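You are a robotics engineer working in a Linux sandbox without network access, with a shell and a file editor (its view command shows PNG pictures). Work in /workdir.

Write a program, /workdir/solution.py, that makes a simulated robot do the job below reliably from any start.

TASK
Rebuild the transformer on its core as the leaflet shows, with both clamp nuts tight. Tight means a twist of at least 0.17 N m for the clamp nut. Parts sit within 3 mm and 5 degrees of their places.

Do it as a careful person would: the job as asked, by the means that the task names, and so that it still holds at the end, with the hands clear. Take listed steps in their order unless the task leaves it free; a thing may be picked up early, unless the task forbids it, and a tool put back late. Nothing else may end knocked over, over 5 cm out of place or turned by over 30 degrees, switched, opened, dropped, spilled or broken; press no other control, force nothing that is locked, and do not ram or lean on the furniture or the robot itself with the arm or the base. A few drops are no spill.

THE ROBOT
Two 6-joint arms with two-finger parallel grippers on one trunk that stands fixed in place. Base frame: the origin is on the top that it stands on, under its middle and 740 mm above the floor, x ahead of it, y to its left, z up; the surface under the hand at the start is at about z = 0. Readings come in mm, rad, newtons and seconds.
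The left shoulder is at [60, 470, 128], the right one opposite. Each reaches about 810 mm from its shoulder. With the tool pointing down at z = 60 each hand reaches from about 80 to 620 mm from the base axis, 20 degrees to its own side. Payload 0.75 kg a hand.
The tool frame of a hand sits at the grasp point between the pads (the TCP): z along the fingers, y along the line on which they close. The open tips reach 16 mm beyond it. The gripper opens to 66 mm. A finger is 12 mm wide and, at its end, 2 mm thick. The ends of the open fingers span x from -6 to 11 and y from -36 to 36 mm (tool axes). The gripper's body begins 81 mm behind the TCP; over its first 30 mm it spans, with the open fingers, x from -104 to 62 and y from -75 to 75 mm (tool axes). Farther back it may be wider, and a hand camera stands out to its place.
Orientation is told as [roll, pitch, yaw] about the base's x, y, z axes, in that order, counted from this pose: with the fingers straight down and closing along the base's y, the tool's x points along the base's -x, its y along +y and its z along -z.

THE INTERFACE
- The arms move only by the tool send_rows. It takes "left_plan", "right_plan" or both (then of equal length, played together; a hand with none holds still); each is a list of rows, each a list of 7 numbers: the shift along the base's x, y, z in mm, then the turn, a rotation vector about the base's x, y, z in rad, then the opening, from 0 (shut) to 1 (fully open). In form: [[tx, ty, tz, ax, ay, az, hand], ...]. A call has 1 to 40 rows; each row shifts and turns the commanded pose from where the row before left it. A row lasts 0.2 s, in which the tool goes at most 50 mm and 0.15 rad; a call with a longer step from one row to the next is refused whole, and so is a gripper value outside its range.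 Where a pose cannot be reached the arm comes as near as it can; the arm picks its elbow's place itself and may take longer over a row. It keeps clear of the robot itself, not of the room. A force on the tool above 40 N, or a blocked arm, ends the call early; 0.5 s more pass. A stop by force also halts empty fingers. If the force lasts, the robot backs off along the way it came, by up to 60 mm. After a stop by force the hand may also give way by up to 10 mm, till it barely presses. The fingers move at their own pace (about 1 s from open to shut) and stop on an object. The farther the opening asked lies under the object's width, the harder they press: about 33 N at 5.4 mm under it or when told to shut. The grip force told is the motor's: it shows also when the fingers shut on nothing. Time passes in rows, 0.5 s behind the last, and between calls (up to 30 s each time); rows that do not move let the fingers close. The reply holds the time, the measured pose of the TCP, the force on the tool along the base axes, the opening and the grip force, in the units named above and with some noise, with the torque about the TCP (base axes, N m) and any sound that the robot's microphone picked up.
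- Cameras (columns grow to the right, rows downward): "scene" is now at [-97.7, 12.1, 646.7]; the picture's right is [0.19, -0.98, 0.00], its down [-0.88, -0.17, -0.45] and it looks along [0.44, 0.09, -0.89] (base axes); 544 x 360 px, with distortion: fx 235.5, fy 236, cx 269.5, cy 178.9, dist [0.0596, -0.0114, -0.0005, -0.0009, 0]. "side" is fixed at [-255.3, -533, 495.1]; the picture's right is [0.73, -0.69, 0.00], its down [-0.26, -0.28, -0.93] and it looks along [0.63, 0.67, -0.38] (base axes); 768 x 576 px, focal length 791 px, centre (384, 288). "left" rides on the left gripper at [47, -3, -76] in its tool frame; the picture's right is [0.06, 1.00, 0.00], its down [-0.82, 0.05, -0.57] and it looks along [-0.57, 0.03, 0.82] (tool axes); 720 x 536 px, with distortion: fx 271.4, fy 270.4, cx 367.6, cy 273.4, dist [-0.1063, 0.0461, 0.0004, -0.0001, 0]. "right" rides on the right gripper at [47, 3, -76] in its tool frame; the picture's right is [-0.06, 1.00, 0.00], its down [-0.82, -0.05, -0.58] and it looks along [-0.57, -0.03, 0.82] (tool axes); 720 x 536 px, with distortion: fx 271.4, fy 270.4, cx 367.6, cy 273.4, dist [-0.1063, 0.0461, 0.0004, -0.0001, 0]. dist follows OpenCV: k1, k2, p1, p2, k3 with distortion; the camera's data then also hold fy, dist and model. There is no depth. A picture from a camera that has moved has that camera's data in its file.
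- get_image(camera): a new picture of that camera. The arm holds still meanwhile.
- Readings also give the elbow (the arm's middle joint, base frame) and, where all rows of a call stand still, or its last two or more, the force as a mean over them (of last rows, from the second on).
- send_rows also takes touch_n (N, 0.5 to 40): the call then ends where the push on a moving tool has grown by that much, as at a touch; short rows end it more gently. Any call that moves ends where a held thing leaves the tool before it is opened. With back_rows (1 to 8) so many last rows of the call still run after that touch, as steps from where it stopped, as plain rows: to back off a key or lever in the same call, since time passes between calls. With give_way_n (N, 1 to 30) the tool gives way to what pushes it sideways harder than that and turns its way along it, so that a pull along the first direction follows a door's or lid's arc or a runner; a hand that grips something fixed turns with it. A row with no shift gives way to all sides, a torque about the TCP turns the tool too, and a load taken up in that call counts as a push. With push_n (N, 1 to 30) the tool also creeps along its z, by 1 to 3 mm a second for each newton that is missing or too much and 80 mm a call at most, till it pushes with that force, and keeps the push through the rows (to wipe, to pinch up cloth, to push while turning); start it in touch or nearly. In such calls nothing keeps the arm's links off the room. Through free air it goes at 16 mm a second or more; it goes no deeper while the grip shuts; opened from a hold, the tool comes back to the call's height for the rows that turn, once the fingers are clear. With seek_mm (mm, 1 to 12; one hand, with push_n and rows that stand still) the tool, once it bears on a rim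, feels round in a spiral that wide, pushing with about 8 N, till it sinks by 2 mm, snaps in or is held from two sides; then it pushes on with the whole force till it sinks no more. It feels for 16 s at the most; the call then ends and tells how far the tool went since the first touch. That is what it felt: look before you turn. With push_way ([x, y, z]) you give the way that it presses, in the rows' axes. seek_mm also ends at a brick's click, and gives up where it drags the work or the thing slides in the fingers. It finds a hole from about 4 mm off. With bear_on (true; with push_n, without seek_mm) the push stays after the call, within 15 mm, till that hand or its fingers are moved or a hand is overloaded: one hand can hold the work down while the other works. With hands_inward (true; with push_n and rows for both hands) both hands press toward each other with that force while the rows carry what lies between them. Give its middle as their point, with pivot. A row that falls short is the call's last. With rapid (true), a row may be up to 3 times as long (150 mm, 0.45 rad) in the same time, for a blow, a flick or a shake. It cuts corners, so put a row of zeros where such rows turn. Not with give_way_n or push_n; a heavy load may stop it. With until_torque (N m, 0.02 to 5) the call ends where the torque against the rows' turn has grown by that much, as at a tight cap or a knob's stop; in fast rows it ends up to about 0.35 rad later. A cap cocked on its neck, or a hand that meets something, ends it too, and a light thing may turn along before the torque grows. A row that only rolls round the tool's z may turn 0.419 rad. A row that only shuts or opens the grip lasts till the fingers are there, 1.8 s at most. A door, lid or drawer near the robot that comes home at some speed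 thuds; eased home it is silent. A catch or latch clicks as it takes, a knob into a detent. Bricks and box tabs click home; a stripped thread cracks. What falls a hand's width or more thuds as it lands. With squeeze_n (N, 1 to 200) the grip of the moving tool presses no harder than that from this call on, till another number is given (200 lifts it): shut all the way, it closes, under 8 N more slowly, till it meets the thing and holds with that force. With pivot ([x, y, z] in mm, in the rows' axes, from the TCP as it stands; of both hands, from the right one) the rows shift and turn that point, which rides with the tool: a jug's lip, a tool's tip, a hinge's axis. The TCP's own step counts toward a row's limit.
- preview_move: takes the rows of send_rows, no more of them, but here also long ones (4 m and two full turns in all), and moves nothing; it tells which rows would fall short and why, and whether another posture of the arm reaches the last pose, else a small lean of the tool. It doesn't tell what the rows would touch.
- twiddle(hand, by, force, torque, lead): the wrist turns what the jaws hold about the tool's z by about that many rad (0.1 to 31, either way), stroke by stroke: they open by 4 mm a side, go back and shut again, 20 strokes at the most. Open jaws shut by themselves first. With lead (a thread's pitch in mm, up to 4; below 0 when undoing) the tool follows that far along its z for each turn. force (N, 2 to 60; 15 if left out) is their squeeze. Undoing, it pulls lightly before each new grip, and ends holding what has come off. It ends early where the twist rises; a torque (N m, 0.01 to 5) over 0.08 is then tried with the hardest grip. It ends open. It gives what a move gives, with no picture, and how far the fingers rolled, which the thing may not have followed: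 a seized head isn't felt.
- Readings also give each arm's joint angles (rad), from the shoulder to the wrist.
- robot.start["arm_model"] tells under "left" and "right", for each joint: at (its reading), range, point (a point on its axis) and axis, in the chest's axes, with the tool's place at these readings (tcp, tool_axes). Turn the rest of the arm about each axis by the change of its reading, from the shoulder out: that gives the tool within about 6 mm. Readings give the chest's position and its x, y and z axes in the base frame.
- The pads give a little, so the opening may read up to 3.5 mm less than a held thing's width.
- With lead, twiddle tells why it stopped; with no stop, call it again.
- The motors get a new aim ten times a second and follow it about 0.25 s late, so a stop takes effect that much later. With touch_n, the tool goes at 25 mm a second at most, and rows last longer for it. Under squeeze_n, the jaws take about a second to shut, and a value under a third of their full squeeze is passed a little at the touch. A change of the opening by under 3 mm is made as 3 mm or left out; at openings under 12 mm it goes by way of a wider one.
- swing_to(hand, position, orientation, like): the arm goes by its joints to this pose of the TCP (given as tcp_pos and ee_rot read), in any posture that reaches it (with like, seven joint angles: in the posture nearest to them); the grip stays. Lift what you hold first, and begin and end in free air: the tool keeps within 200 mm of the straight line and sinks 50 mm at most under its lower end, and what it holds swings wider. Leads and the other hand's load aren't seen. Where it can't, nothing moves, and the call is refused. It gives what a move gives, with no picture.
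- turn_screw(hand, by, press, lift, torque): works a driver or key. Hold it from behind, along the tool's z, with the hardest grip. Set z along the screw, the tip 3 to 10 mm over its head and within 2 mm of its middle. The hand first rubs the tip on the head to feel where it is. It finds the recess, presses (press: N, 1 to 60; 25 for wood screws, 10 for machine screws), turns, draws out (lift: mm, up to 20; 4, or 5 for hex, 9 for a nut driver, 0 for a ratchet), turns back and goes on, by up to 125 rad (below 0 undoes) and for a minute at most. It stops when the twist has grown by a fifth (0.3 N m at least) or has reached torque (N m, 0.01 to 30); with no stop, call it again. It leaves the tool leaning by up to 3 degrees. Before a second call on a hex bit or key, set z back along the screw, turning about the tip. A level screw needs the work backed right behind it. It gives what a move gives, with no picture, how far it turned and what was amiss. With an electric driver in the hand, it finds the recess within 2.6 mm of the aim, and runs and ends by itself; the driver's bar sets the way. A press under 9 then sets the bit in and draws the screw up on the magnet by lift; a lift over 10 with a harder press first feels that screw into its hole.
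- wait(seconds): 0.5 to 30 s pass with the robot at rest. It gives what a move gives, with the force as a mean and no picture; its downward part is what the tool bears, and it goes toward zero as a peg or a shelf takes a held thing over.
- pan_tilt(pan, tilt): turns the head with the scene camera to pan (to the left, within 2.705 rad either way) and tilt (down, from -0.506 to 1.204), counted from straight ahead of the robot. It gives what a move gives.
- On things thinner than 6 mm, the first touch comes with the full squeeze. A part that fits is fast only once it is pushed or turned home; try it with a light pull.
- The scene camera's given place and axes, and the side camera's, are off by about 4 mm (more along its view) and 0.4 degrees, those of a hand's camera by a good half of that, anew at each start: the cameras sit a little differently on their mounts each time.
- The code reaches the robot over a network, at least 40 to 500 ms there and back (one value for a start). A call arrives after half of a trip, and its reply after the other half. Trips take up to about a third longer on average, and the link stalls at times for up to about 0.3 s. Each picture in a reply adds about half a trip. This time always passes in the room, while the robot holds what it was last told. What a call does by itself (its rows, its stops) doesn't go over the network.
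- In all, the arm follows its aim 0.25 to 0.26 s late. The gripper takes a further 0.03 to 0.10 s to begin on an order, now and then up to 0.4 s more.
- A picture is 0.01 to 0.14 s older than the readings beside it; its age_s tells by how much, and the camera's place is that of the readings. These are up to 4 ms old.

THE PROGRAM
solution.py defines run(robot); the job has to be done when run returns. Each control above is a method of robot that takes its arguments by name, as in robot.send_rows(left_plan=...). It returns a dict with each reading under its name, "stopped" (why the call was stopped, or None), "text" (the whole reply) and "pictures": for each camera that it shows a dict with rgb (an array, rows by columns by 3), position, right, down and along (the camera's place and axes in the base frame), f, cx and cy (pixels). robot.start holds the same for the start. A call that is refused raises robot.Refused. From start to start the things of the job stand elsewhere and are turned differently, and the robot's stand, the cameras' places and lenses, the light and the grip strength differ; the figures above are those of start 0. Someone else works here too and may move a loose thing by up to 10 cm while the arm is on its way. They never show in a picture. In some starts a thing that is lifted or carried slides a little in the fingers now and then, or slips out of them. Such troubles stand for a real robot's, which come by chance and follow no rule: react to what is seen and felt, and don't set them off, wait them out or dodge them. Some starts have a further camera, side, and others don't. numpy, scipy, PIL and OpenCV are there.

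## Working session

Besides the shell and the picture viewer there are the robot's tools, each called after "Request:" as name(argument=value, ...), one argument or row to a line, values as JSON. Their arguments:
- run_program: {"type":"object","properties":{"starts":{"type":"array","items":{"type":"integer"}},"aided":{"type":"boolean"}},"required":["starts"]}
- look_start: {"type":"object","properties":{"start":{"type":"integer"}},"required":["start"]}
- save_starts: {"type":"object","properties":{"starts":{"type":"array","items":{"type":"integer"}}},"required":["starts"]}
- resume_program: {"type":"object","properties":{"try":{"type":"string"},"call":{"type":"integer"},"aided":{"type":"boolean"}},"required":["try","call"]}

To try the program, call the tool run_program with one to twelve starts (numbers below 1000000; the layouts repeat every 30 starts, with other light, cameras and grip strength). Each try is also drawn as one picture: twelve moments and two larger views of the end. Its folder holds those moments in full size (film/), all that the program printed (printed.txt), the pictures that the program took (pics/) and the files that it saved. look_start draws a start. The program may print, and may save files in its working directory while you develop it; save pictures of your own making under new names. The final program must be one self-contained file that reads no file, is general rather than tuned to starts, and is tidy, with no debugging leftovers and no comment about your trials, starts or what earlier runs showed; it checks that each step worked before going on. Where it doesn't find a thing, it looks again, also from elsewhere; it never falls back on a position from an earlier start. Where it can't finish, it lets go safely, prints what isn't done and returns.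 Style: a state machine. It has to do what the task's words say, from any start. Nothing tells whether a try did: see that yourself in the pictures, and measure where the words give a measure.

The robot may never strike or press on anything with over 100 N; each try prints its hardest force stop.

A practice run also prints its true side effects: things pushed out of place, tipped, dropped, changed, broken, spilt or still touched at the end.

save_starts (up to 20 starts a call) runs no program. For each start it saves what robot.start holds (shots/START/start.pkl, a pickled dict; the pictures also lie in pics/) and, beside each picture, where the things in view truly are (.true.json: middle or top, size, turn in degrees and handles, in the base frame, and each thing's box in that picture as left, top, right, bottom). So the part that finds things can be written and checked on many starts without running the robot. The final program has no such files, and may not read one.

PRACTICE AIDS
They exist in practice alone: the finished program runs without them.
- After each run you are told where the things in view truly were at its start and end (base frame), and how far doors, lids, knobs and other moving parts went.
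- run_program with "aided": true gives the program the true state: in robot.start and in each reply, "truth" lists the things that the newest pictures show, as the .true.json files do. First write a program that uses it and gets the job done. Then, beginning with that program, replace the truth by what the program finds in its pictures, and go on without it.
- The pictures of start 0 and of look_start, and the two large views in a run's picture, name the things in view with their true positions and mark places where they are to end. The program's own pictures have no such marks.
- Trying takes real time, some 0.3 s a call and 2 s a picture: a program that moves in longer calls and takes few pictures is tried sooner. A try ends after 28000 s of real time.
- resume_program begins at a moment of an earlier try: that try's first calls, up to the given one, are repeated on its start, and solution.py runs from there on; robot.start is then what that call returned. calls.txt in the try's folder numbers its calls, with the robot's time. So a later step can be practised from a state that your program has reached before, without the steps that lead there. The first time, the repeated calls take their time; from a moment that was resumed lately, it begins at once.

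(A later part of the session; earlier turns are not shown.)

```bash
cd /workdir && cat src/a_geometry.py src/d_chain.py; sed -n 1,58p src/b_shapes.py; cat src/c_fit.py
```

```text
import math
from collections import namedtuple
from enum import Enum, auto
from functools import cached_property, lru_cache

import cv2
import numpy as np
from scipy.spatial import ConvexHull, cKDTree
from scipy.spatial.transform import Rotation

UP = np.array([0.0, 0.0, 1.0])
DOWN = np.diag([-1.0, 1.0, -1.0])          # tool axes with the fingers straight down
rad, norm = math.radians, np.linalg.norm


# ---------------------------------------------------------------- geometry

def rotation(vector):
    return cv2.Rodrigues(np.asarray(vector, float))[0]


def rotvec(matrix):
    return Rotation.from_matrix(matrix[:3, :3]).as_rotvec()


def pose(place=(0, 0, 0), axes=None):
    T = np.eye(4)
    T[:3, 3] = place
    if axes is not None:
        T[:3, :3] = axes
    return T


def flat_pose(x, y, yaw, z=0.0):
    return pose((x, y, z), rotation((0, 0, yaw)))


def tool_pose(place, yaw, lean=(0, 0)):
    """A pose with the fingers down, turned by yaw and then leaned by a level rotation vector."""
    return pose(place, rotation((*lean, 0)) @ rotation((0, 0, yaw)) @ DOWN)


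def inverse(T):
    return pose(-T[:3, :3].T @ T[:3, 3], T[:3, :3].T)


def apply(T, points):
    return np.asarray(points, float) @ T[:3, :3].T + T[:3, 3]


def shifted(T, shift):
    return pose(T[:3, 3] + shift, T[:3, :3])


def at_height(T, z):
    return pose((*T[:2, 3], z), T[:3, :3])


def yaw_of(T):
    return math.atan2(T[1, 0], T[0, 0])


def lean_of(T):
    """Angle between a frame's z axis and the vertical line."""
    return math.acos(min(1.0, abs(T[2, 2])))


def wrap(angle, period=2 * math.pi):
    return (angle + period / 2) % period - period / 2


def unit(v):
    return v / np.maximum(norm(v, axis=-1, keepdims=True), 1e-9)


def difference(goal, now):
    """Shift and rotation vector that take one pose to the other."""
    return np.r_[goal[:3, 3] - now[:3, 3], rotvec(goal[:3, :3] @ now[:3, :3].T)]


def stepped(T, step):
    return pose(T[:3, 3] + step[:3], rotation(step[3:]) @ T[:3, :3])


def screw(twist):
    """The rigid motion of a twist (velocity of the origin, angular velocity)."""
    v, w = twist[:3], twist[3:]
    angle = max(norm(w), 1e-6)
    wv = np.cross(w, v)
    return pose(v + wv * (1 - math.cos(angle)) / angle ** 2
                + np.cross(w, wv) * (angle - math.sin(angle)) / angle ** 3, rotation(w))


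def freedoms(frame, sigmas):
    """Twists along and about a frame's axes, each scaled by its standard deviation (mm, degrees)."""
    axes, origin = frame[:3, :3].T, frame[:3, 3]
    shifts = [np.r_[a, 0, 0, 0] * s for a, s in zip(axes, sigmas[:3]) if s]
    turns = [np.r_[np.cross(origin, a), a] * rad(s) for a, s in zip(axes, sigmas[3:]) if s]
    return np.array(shifts + turns)


# ---------------------------------------------------------------- the arms

def turn_between(axis, u, v):
    """The angle about an axis that takes the direction u to v."""
    return math.atan2(axis @ np.cross(u, v), u @ v - (axis @ u) * (axis @ v))


class Chain:
    """Forward and inverse kinematics of one six-joint arm with a spherical wrist."""

    def __init__(self, model, chest):
        real = [i for i, axis in enumerate(model["axis"]) if any(axis)]
        self.at, self.range = np.array(model["at"])[real], np.array(model["range"])[real]
        self.axes = unit(np.array(model["axis"])[real])
        self.points = np.array(model["point"])[real] + chest
        u, _, v = np.linalg.svd(np.array(model["tool_axes"]).T)
        self.tool = pose(np.array(model["tcp"]) + chest, u @ v)
        self.shoulder = self.points[1]

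    def links(self, q):
        """The rigid motion of each link from the model's posture."""
        moves = [np.eye(4)]
        for axis, point, angle in zip(self.axes, self.points, q - self.at):
            R = rotation(axis * angle)
            moves.append(moves[-1] @ pose(point - R @ point, R))
        return moves[1:]

    def forward(self, q):
        return self.links(q)[-1] @ self.tool

    def twists(self, q):
        """Each joint's twist in the base frame."""
        moves = self.links(q)
        axes = np.array([T[:3, :3] @ a for T, a in zip(moves, self.axes)])
        points = np.array([apply(T, p) for T, p in zip(moves, self.points)])
        return np.c_[np.cross(points, axes), axes]

    def jacobian(self, q):
        """How the joints shift the TCP and turn the tool."""
        twists = self.twists(q)
        return np.c_[twists[:, :3] + np.cross(twists[:, 3:], self.forward(q)[:3, 3]), twists[:, 3:]].T

    def wrist(self, T):
        return apply(T @ inverse(self.tool), self.points[4])

    def solve(self, T):
        """Joint angles for a tool pose, elbow up; the arm is left stretched for a pose out of reach."""
        a, (_, shoulder, elbow, _, wrist, _) = self.axes, self.points
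        upper, fore, goal = elbow - shoulder, wrist - elbow, self.wrist(T) - shoulder
        t0 = turn_between(a[0], upper + fore, goal)
        bend = turn_between(a[2], upper, fore)
        cosine = (goal @ goal - upper @ upper - fore @ fore) / (2 * norm(upper) * norm(fore))
        t2 = math.copysign(math.acos(np.clip(cosine, -1, 1)), bend) - bend
        t1 = turn_between(a[1], upper + rotation(a[2] * t2) @ fore, rotation(-a[0] * t0) @ goal)
        arm = rotation(a[0] * t0) @ rotation(a[1] * t1) @ rotation(a[2] * t2)
        rest = arm.T @ T[:3, :3] @ self.tool[:3, :3].T
        bend = turn_between(a[4], a[3], a[5])
        t4 = math.copysign(math.acos(np.clip(a[3] @ rest @ a[5], -1, 1)), bend) - bend
        t3 = turn_between(a[3], rotation(a[4] * t4) @ a[5], rest @ a[5])
        t5 = turn_between(a[5], a[4], (rotation(a[3] * t3) @ rotation(a[4] * t4)).T @ rest @ a[4])
        return wrap(self.at + (t0, t1, t2, t3, t4, t5))


# ---------------------------------------------------------------- models of the parts

TABLE, FINGER, PLATE, IRON, STEEL, COPPER, TAPE, BLACK = range(8)
DARK = np.array([0, 1, 1, 1, 0, 0, 0, 1])            # materials that are always darker than the table
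REDNESS = np.array([0, 0, 0, 0, 0, 1, -1, 0])        # materials that stand out by being red or blue


def rectangle(x0, x1, y0, y1):
    return [(x0, y0), (x1, y0), (x1, y1), (x0, y1)]


def circle(x, y, r, n=24):
    return [(x + r * math.cos(a), y + r * math.sin(a)) for a in np.arange(n) * 2 * math.pi / n]


class Shape:
    """A rigid body made of convex solids, with sample points along its edges."""

    def __init__(self, spacing=2.0):
        self.spacing = spacing
        self.solids = []                    # (planes, material, corner points)
        self.edges = np.zeros((0, 13))      # point, tangent, two face normals, 1 for a mark on a face

    def hull(self, points, material):
        planes = np.unique(ConvexHull(points).equations.round(5), axis=0)
        self.solids.append((planes, material, np.asarray(points, float)))
        return self

    def line(self, a, b, n1, n2, mark=0):
        a, b = np.asarray(a, float), np.asarray(b, float)
        count = max(1, int(norm(b - a) / self.spacing + 0.4321))
        rows = [np.r_[a + (b - a) * (i + 0.5) / count, unit(b - a), n1, n2, mark] for i in range(count)]
        self.edges = np.vstack([self.edges, rows])

    def prism(self, outline, z0, z1, material, edges=True):
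        """An upright prism over a counter-clockwise outline."""
        corners = np.c_[outline, np.zeros(len(outline))]
        self.hull(np.vstack([corners + z0 * UP, corners + z1 * UP]), material)
        following = np.roll(corners, -1, axis=0)
        sides = unit(np.cross(following - corners, UP))
        for i in range(len(corners) if edges else 0):
            self.line(corners[i] + z1 * UP, following[i] + z1 * UP, sides[i], UP)
            self.line(corners[i] + z0 * UP, following[i] + z0 * UP, sides[i], -UP)
            self.line(corners[i] + z0 * UP, corners[i] + z1 * UP, sides[i], sides[i - 1])
        return self

    def hole(self, x, y, z, r):
        """The rim of a round hole in a top face."""
        rim = np.c_[circle(x, y, r, 20), np.full(20, z)]
        for a, b in zip(rim, np.roll(rim, -1, axis=0)):
            self.line(a, b, UP, UP, mark=1)
        return self

    def corners(self):
        return np.vstack([points for _, _, points in self.solids])

    @cached_property
    def cloud(self):
# ---------------------------------------------------------------- fitting models to pictures

CHANNELS = np.array([[1 / 3, 1 / 3, 1 / 3], [1, 0, -1]])      # brightness and redness, from log colours
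PIXEL_ORIGIN = -0.5                                           # the lens data count from a pixel's corner
EDGE_TRUST = 0.1                                              # neighbouring edge points err alike


class View:
    """A picture with its lens model; camera is its pose in the base frame."""

    def __init__(self, picture):
        self.rgb = cv2.GaussianBlur(np.asarray(picture["rgb"], np.float32), (0, 0), 0.6)
        self.focal = np.array([picture["f"], picture.get("fy", picture["f"])])
        self.centre = np.array([picture["cx"], picture["cy"]]) + PIXEL_ORIGIN
        self.dist = np.array(picture.get("dist", np.zeros(5)), float)
        u, _, v = np.linalg.svd(np.array([picture["right"], picture["down"], picture["along"]]).T)
        self.camera = pose(picture["position"], u @ v)
        self.size = np.array(self.rgb.shape[1::-1])
        self.distances = None

    def distort(self, xy):
        k1, k2, p1, p2, k3 = self.dist
        x, y = xy[..., 0], xy[..., 1]
        r2 = np.minimum(x * x + y * y, 4.0)
        g = 1 + r2 * (k1 + r2 * (k2 + r2 * k3))
        return np.stack([x * g + 2 * p1 * x * y + p2 * (r2 + 2 * x * x),
                         y * g + p1 * (r2 + 2 * y * y) + 2 * p2 * x * y], -1)

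    def project(self, points):
        local = apply(inverse(self.camera), points)
        return self.distort(local[..., :2] / np.maximum(local[..., 2:], 1.0)) * self.focal + self.centre

    def rays(self, pixels):
        seen = (np.asarray(pixels, float) - self.centre) / self.focal
        xy = seen.copy()
        for _ in range(12):
            xy += 0.9 * (seen - self.distort(xy))
        return unit(np.concatenate([xy, np.ones_like(xy[..., :1])], -1)) @ self.camera[:3, :3].T

    def inside(self, pixels, margin=4):
        return ((pixels > margin) & (pixels < self.size - 1 - margin)).all(-1)

    def colours(self, pixels):
        """Colours at a two-dimensional array of pixel places."""
        return cv2.remap(self.rgb, pixels.astype(np.float32), None, cv2.INTER_LINEAR,
                         borderMode=cv2.BORDER_REPLICATE)


class Outline:
    """The edges of a posed shape that a view should show, given the other bodies round it."""

    def __init__(self, view, shape, T, others=()):
        eye = view.camera[:3, 3]
        edges = shape.edges
        sight = edges[:, :3] - apply(inverse(T), eye)
        front1, front2 = ((edges[:, k:k + 3] * sight).sum(1) < 0 for k in (6, 9))
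        mark = edges[:, 12] > 0
        rounded = ((edges[:, 6:9] * edges[:, 9:12]).sum(1) > 0.8) & ~mark
        edges = edges[np.where(rounded, front1 != front2, front1 | front2)]
        points = apply(T, edges[:, :3])
        pixels = view.project(points)
        along = view.project(points + 0.5 * edges[:, 3:6] @ T[:3, :3].T) - pixels
        scale = view.focal[0] / norm(points - eye, axis=1)
        keep = view.inside(pixels) & (norm(along, axis=1) > 0.1 * scale)
        spread = 2 * shape.spacing * norm(along[keep], axis=1)
        edges, points, pixels, along = edges[keep], points[keep], pixels[keep], unit(along[keep])
        across = np.c_[-along[:, 1], along[:, 0]]
        bodies = [(shape, T), *others]
        distance = norm(points - eye, axis=1)
        keep = cast(bodies, eye, unit(points - eye))[0] > distance - 1.5
        (d1, m1, n1), (d2, m2, n2) = (cast(bodies, eye, view.rays(pixels + s * across)) for s in (-0.8, 0.8))
        far1, far2 = np.minimum(d1, 1e4), np.minimum(d2, 1e4)
        keep &= (m1 != m2) | ((n1 * n2).sum(1) < 0.7) | (abs(far1 - far2) > 8) | (edges[:, 12] > 0)
        keep &= (np.minimum(d1, d2) > distance - 8) & (m1 != FINGER) & (m2 != FINGER)
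        self.local, self.pixels = edges[keep, :3], pixels[keep]
        self.along, self.across = along[keep], across[keep]
        self.sides = np.c_[m1, m2][keep]
        self.mark = edges[keep, 12] > 0
        # sign tells which way the brightness (channel 0) or the redness (channel 1) must step, if known.
        before, after = self.sides.T
        self.channel = (REDNESS[before] != REDNESS[after]).astype(int)
        brightening = DARK[before] * (after == TABLE) - DARK[after] * (before == TABLE)
        self.sign = np.where(self.channel, np.sign(REDNESS[after] - REDNESS[before]), brightening)
        # Crowded points count less, and so do lower edges, which contact shadows blur.
        self.worth = np.minimum(1, spread[keep] / 2) * np.where(edges[keep, 11] < 0, 0.4, 1)

    def __len__(self):
        return len(self.local)

    def find(self, view, span, count=4):
        """Offsets and strengths of the best steps in colour across each edge point."""
        offsets = np.arange(-span - 1, span + 1.1, 0.5)
        line = self.pixels[:, None] + offsets[:, None] * self.across[:, None]
        profile = sum(view.colours(line + s * self.along[:, None]) for s in (-1.5, 0, 1.5)) / 3
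        step = profile[:, 2:] - profile[:, :-2]
        size = norm(step, axis=2)
        logs = np.log(profile + 15) @ CHANNELS.T
        way = np.take_along_axis(logs[:, 2:] - logs[:, :-2], self.channel[:, None, None], 2)[..., 0]
        way *= self.sign[:, None]
        before, middle, after = size[:, :-2], size[:, 1:-1], size[:, 2:]
        peaks = np.where((middle > before) & (middle >= after), middle, 0)
        place = offsets[2:-2] + 0.25 * (before - after) / np.minimum(before - 2 * middle + after, -1e-6)
        contrast = peaks / (norm(profile[:, 2:-2], axis=2) + 30)
        contrast = np.where(self.sign[:, None] != 0, np.maximum(way[:, 1:-1], 0) * (peaks > 0), contrast)
        best = np.argsort(-contrast, axis=1)[:, :count]
        contrast = np.take_along_axis(contrast, best, 1)
        typical = np.where(self.sign != 0, 0.08, 0.03)[:, None]
        strength = contrast ** 2 / (contrast ** 2 + typical ** 2)
        return np.take_along_axis(place, best, 1), strength


class Fit:
    """A shape's pose fitted to a view. The pose moves by the twists in free, each with a unit prior."""

    def __init__(self, view, shape, T, free, others=(), attached=(), start=None, spans=(8, 4, 2.5)):
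        self.amounts = np.zeros(len(free)) if start is None else np.array(start, float)
        self.score, self.count = 0.0, 0
        self.information = np.eye(len(free))
        for span in spans:
            self.pose = screw(self.amounts @ free) @ T
            self.outline = Outline(view, shape, self.pose, [*others, *((s, self.pose @ P) for s, P in attached)])
            if len(self.outline) < 12:
                self.score = 0.0
                return
            self.settle(view, free, span)
        self.pose = screw(self.amounts @ free) @ T

    def settle(self, view, free, span):
        """Match edge points softly to the steps found, tightening the match as the pose converges."""
        outline = self.outline
        place, strength = outline.find(view, span)
        points = apply(self.pose, outline.local)
        moved = points + 1e-2 * (free[:, None, :3] + np.cross(free[:, None, 3:], points))
        J = ((view.project(moved) - outline.pixels) * outline.across).sum(2).T / 1e-2
        change = np.zeros(len(free))
        for sigma in np.geomspace(span / 2, max(0.6, span / 6), 8):
            error = place - (J @ change)[:, None]
            weight = strength * np.exp(-0.5 * (error / sigma) ** 2)
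            weight *= outline.worth[:, None] / (weight.sum(1, keepdims=True) + 0.15)
            trust = EDGE_TRUST / sigma ** 2
            self.information = trust * (J.T * weight.sum(1)) @ J + np.eye(len(free))
            change += np.linalg.solve(self.information,
                                      trust * J.T @ (weight * error).sum(1) - self.amounts - change)
        self.amounts = self.amounts + change
        error = place - (J @ change)[:, None]
        self.support = (strength * np.exp(-0.5 * (error / 0.8) ** 2)).max(1)
        self.score, self.count = float(np.average(self.support, weights=outline.worth)), outline.worth.sum()
        self.weight, self.error = weight, error


def edge_distances(view):
    """For each channel and 16 directions, each pixel's distance to the nearest step up in that direction."""
    logs = np.log(cv2.GaussianBlur(view.rgb, (0, 0), 0.9) + 15) @ CHANNELS.T.astype(np.float32)
    maps = []
    for image, threshold in zip(cv2.split(logs), (130, 250)):
        dx, dy = (np.int16(cv2.Sobel(image, cv2.CV_32F, *d) * 1000) for d in ((1, 0), (0, 1)))
        edges = cv2.Canny(dx, dy, threshold / 2, threshold, L2gradient=True) > 0
        angle = np.arctan2(dy, dx)
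        maps.append([cv2.distanceTransform(np.uint8(~(edges & (abs(wrap(angle - k * math.pi / 8)) < 0.33))),
                                           cv2.DIST_L2, 3) for k in range(16)])
    return np.array(maps)


def search(view, shape, T, free, others=(), attached=(), tries=3):
    """The best Fit over the whole prior: a swarm of poses is annealed, and its best few are refined."""
    outline = Outline(view, shape, T, [*others, *((s, T @ P) for s, P in attached)])
    if len(outline) < 12:
        return Fit(view, shape, T, free, others, attached)
    if view.distances is None:
        view.distances = edge_distances(view)
    random = np.random.default_rng(len(outline))
    weight = np.where(outline.sign != 0, 1.0, 0.3) * outline.worth
    chosen = random.choice(len(outline), min(len(outline), 140), replace=False, p=weight / weight.sum())
    points, sign, channel = apply(T, outline.local[chosen]), outline.sign[chosen], outline.channel[chosen]
    ahead = view.rays(outline.pixels[chosen] + outline.along[chosen])
    ahead = view.camera[:3, 3] + ahead * norm(points - view.camera[:3, 3], axis=1, keepdims=True)

    def rate(swarm, blur):
        twists = swarm @ free
        v, w = twists[:, :3], twists[:, 3:]
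        turn = Rotation.from_rotvec(w).as_matrix().transpose(0, 2, 1)
        shift = (v + np.cross(w, v) / 2 + np.cross(w, np.cross(w, v)) / 6)[:, None]
        pixels = view.project(points @ turn + shift)
        along = view.project(ahead @ turn + shift) - pixels
        way = np.rint(np.arctan2(along[..., 0], -along[..., 1]) * 8 / math.pi).astype(int)
        u, r = np.clip(np.rint(pixels), 0, view.size - 1).astype(int).transpose(2, 0, 1)
        distance = np.minimum(np.where(sign >= 0, view.distances[channel, way % 16, r, u], 99),
                              np.where(sign <= 0, view.distances[channel, (way + 8) % 16, r, u], 99))
        match = np.where(view.inside(pixels), 1 / (1 + (distance / blur) ** 2), 0.25)
        return np.average(match, 1, weight[chosen]) - 0.003 * (swarm ** 2).sum(1)

    moved = points + 1e-2 * (free[:, None, :3] + np.cross(free[:, None, 3:], points))
    J = (view.project(moved) - view.project(points)).reshape(len(free), -1) / 1e-2
    metric = J @ J.T / len(points)
    swarm = random.normal(size=(3000, len(free))) * 1.2
    swarm[0] = 0
    for blur in (6, 4, 3, 2, 1.5):
        parents = swarm[np.argsort(-rate(swarm, blur))[:40]]
        spread = np.linalg.cholesky(np.linalg.inv(metric / (0.5 * blur) ** 2 + 4 * np.eye(len(free))))
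        swarm = np.vstack([parents, np.repeat(parents, 15, 0) + random.normal(size=(600, len(free))) @ spread.T])
    starts = []
    for a in swarm[np.argsort(-rate(swarm, 1.5))[:200]]:
        if len(starts) < tries and all((a - b) @ metric @ (a - b) > 9 for b in starts):
            starts.append(a)
    fits = [Fit(view, shape, T, free, others, attached, a, spans=(5, 3, 2.5)) for a in starts]
    return max(fits, key=lambda fit: fit.score - 0.002 * fit.amounts @ fit.amounts)
```

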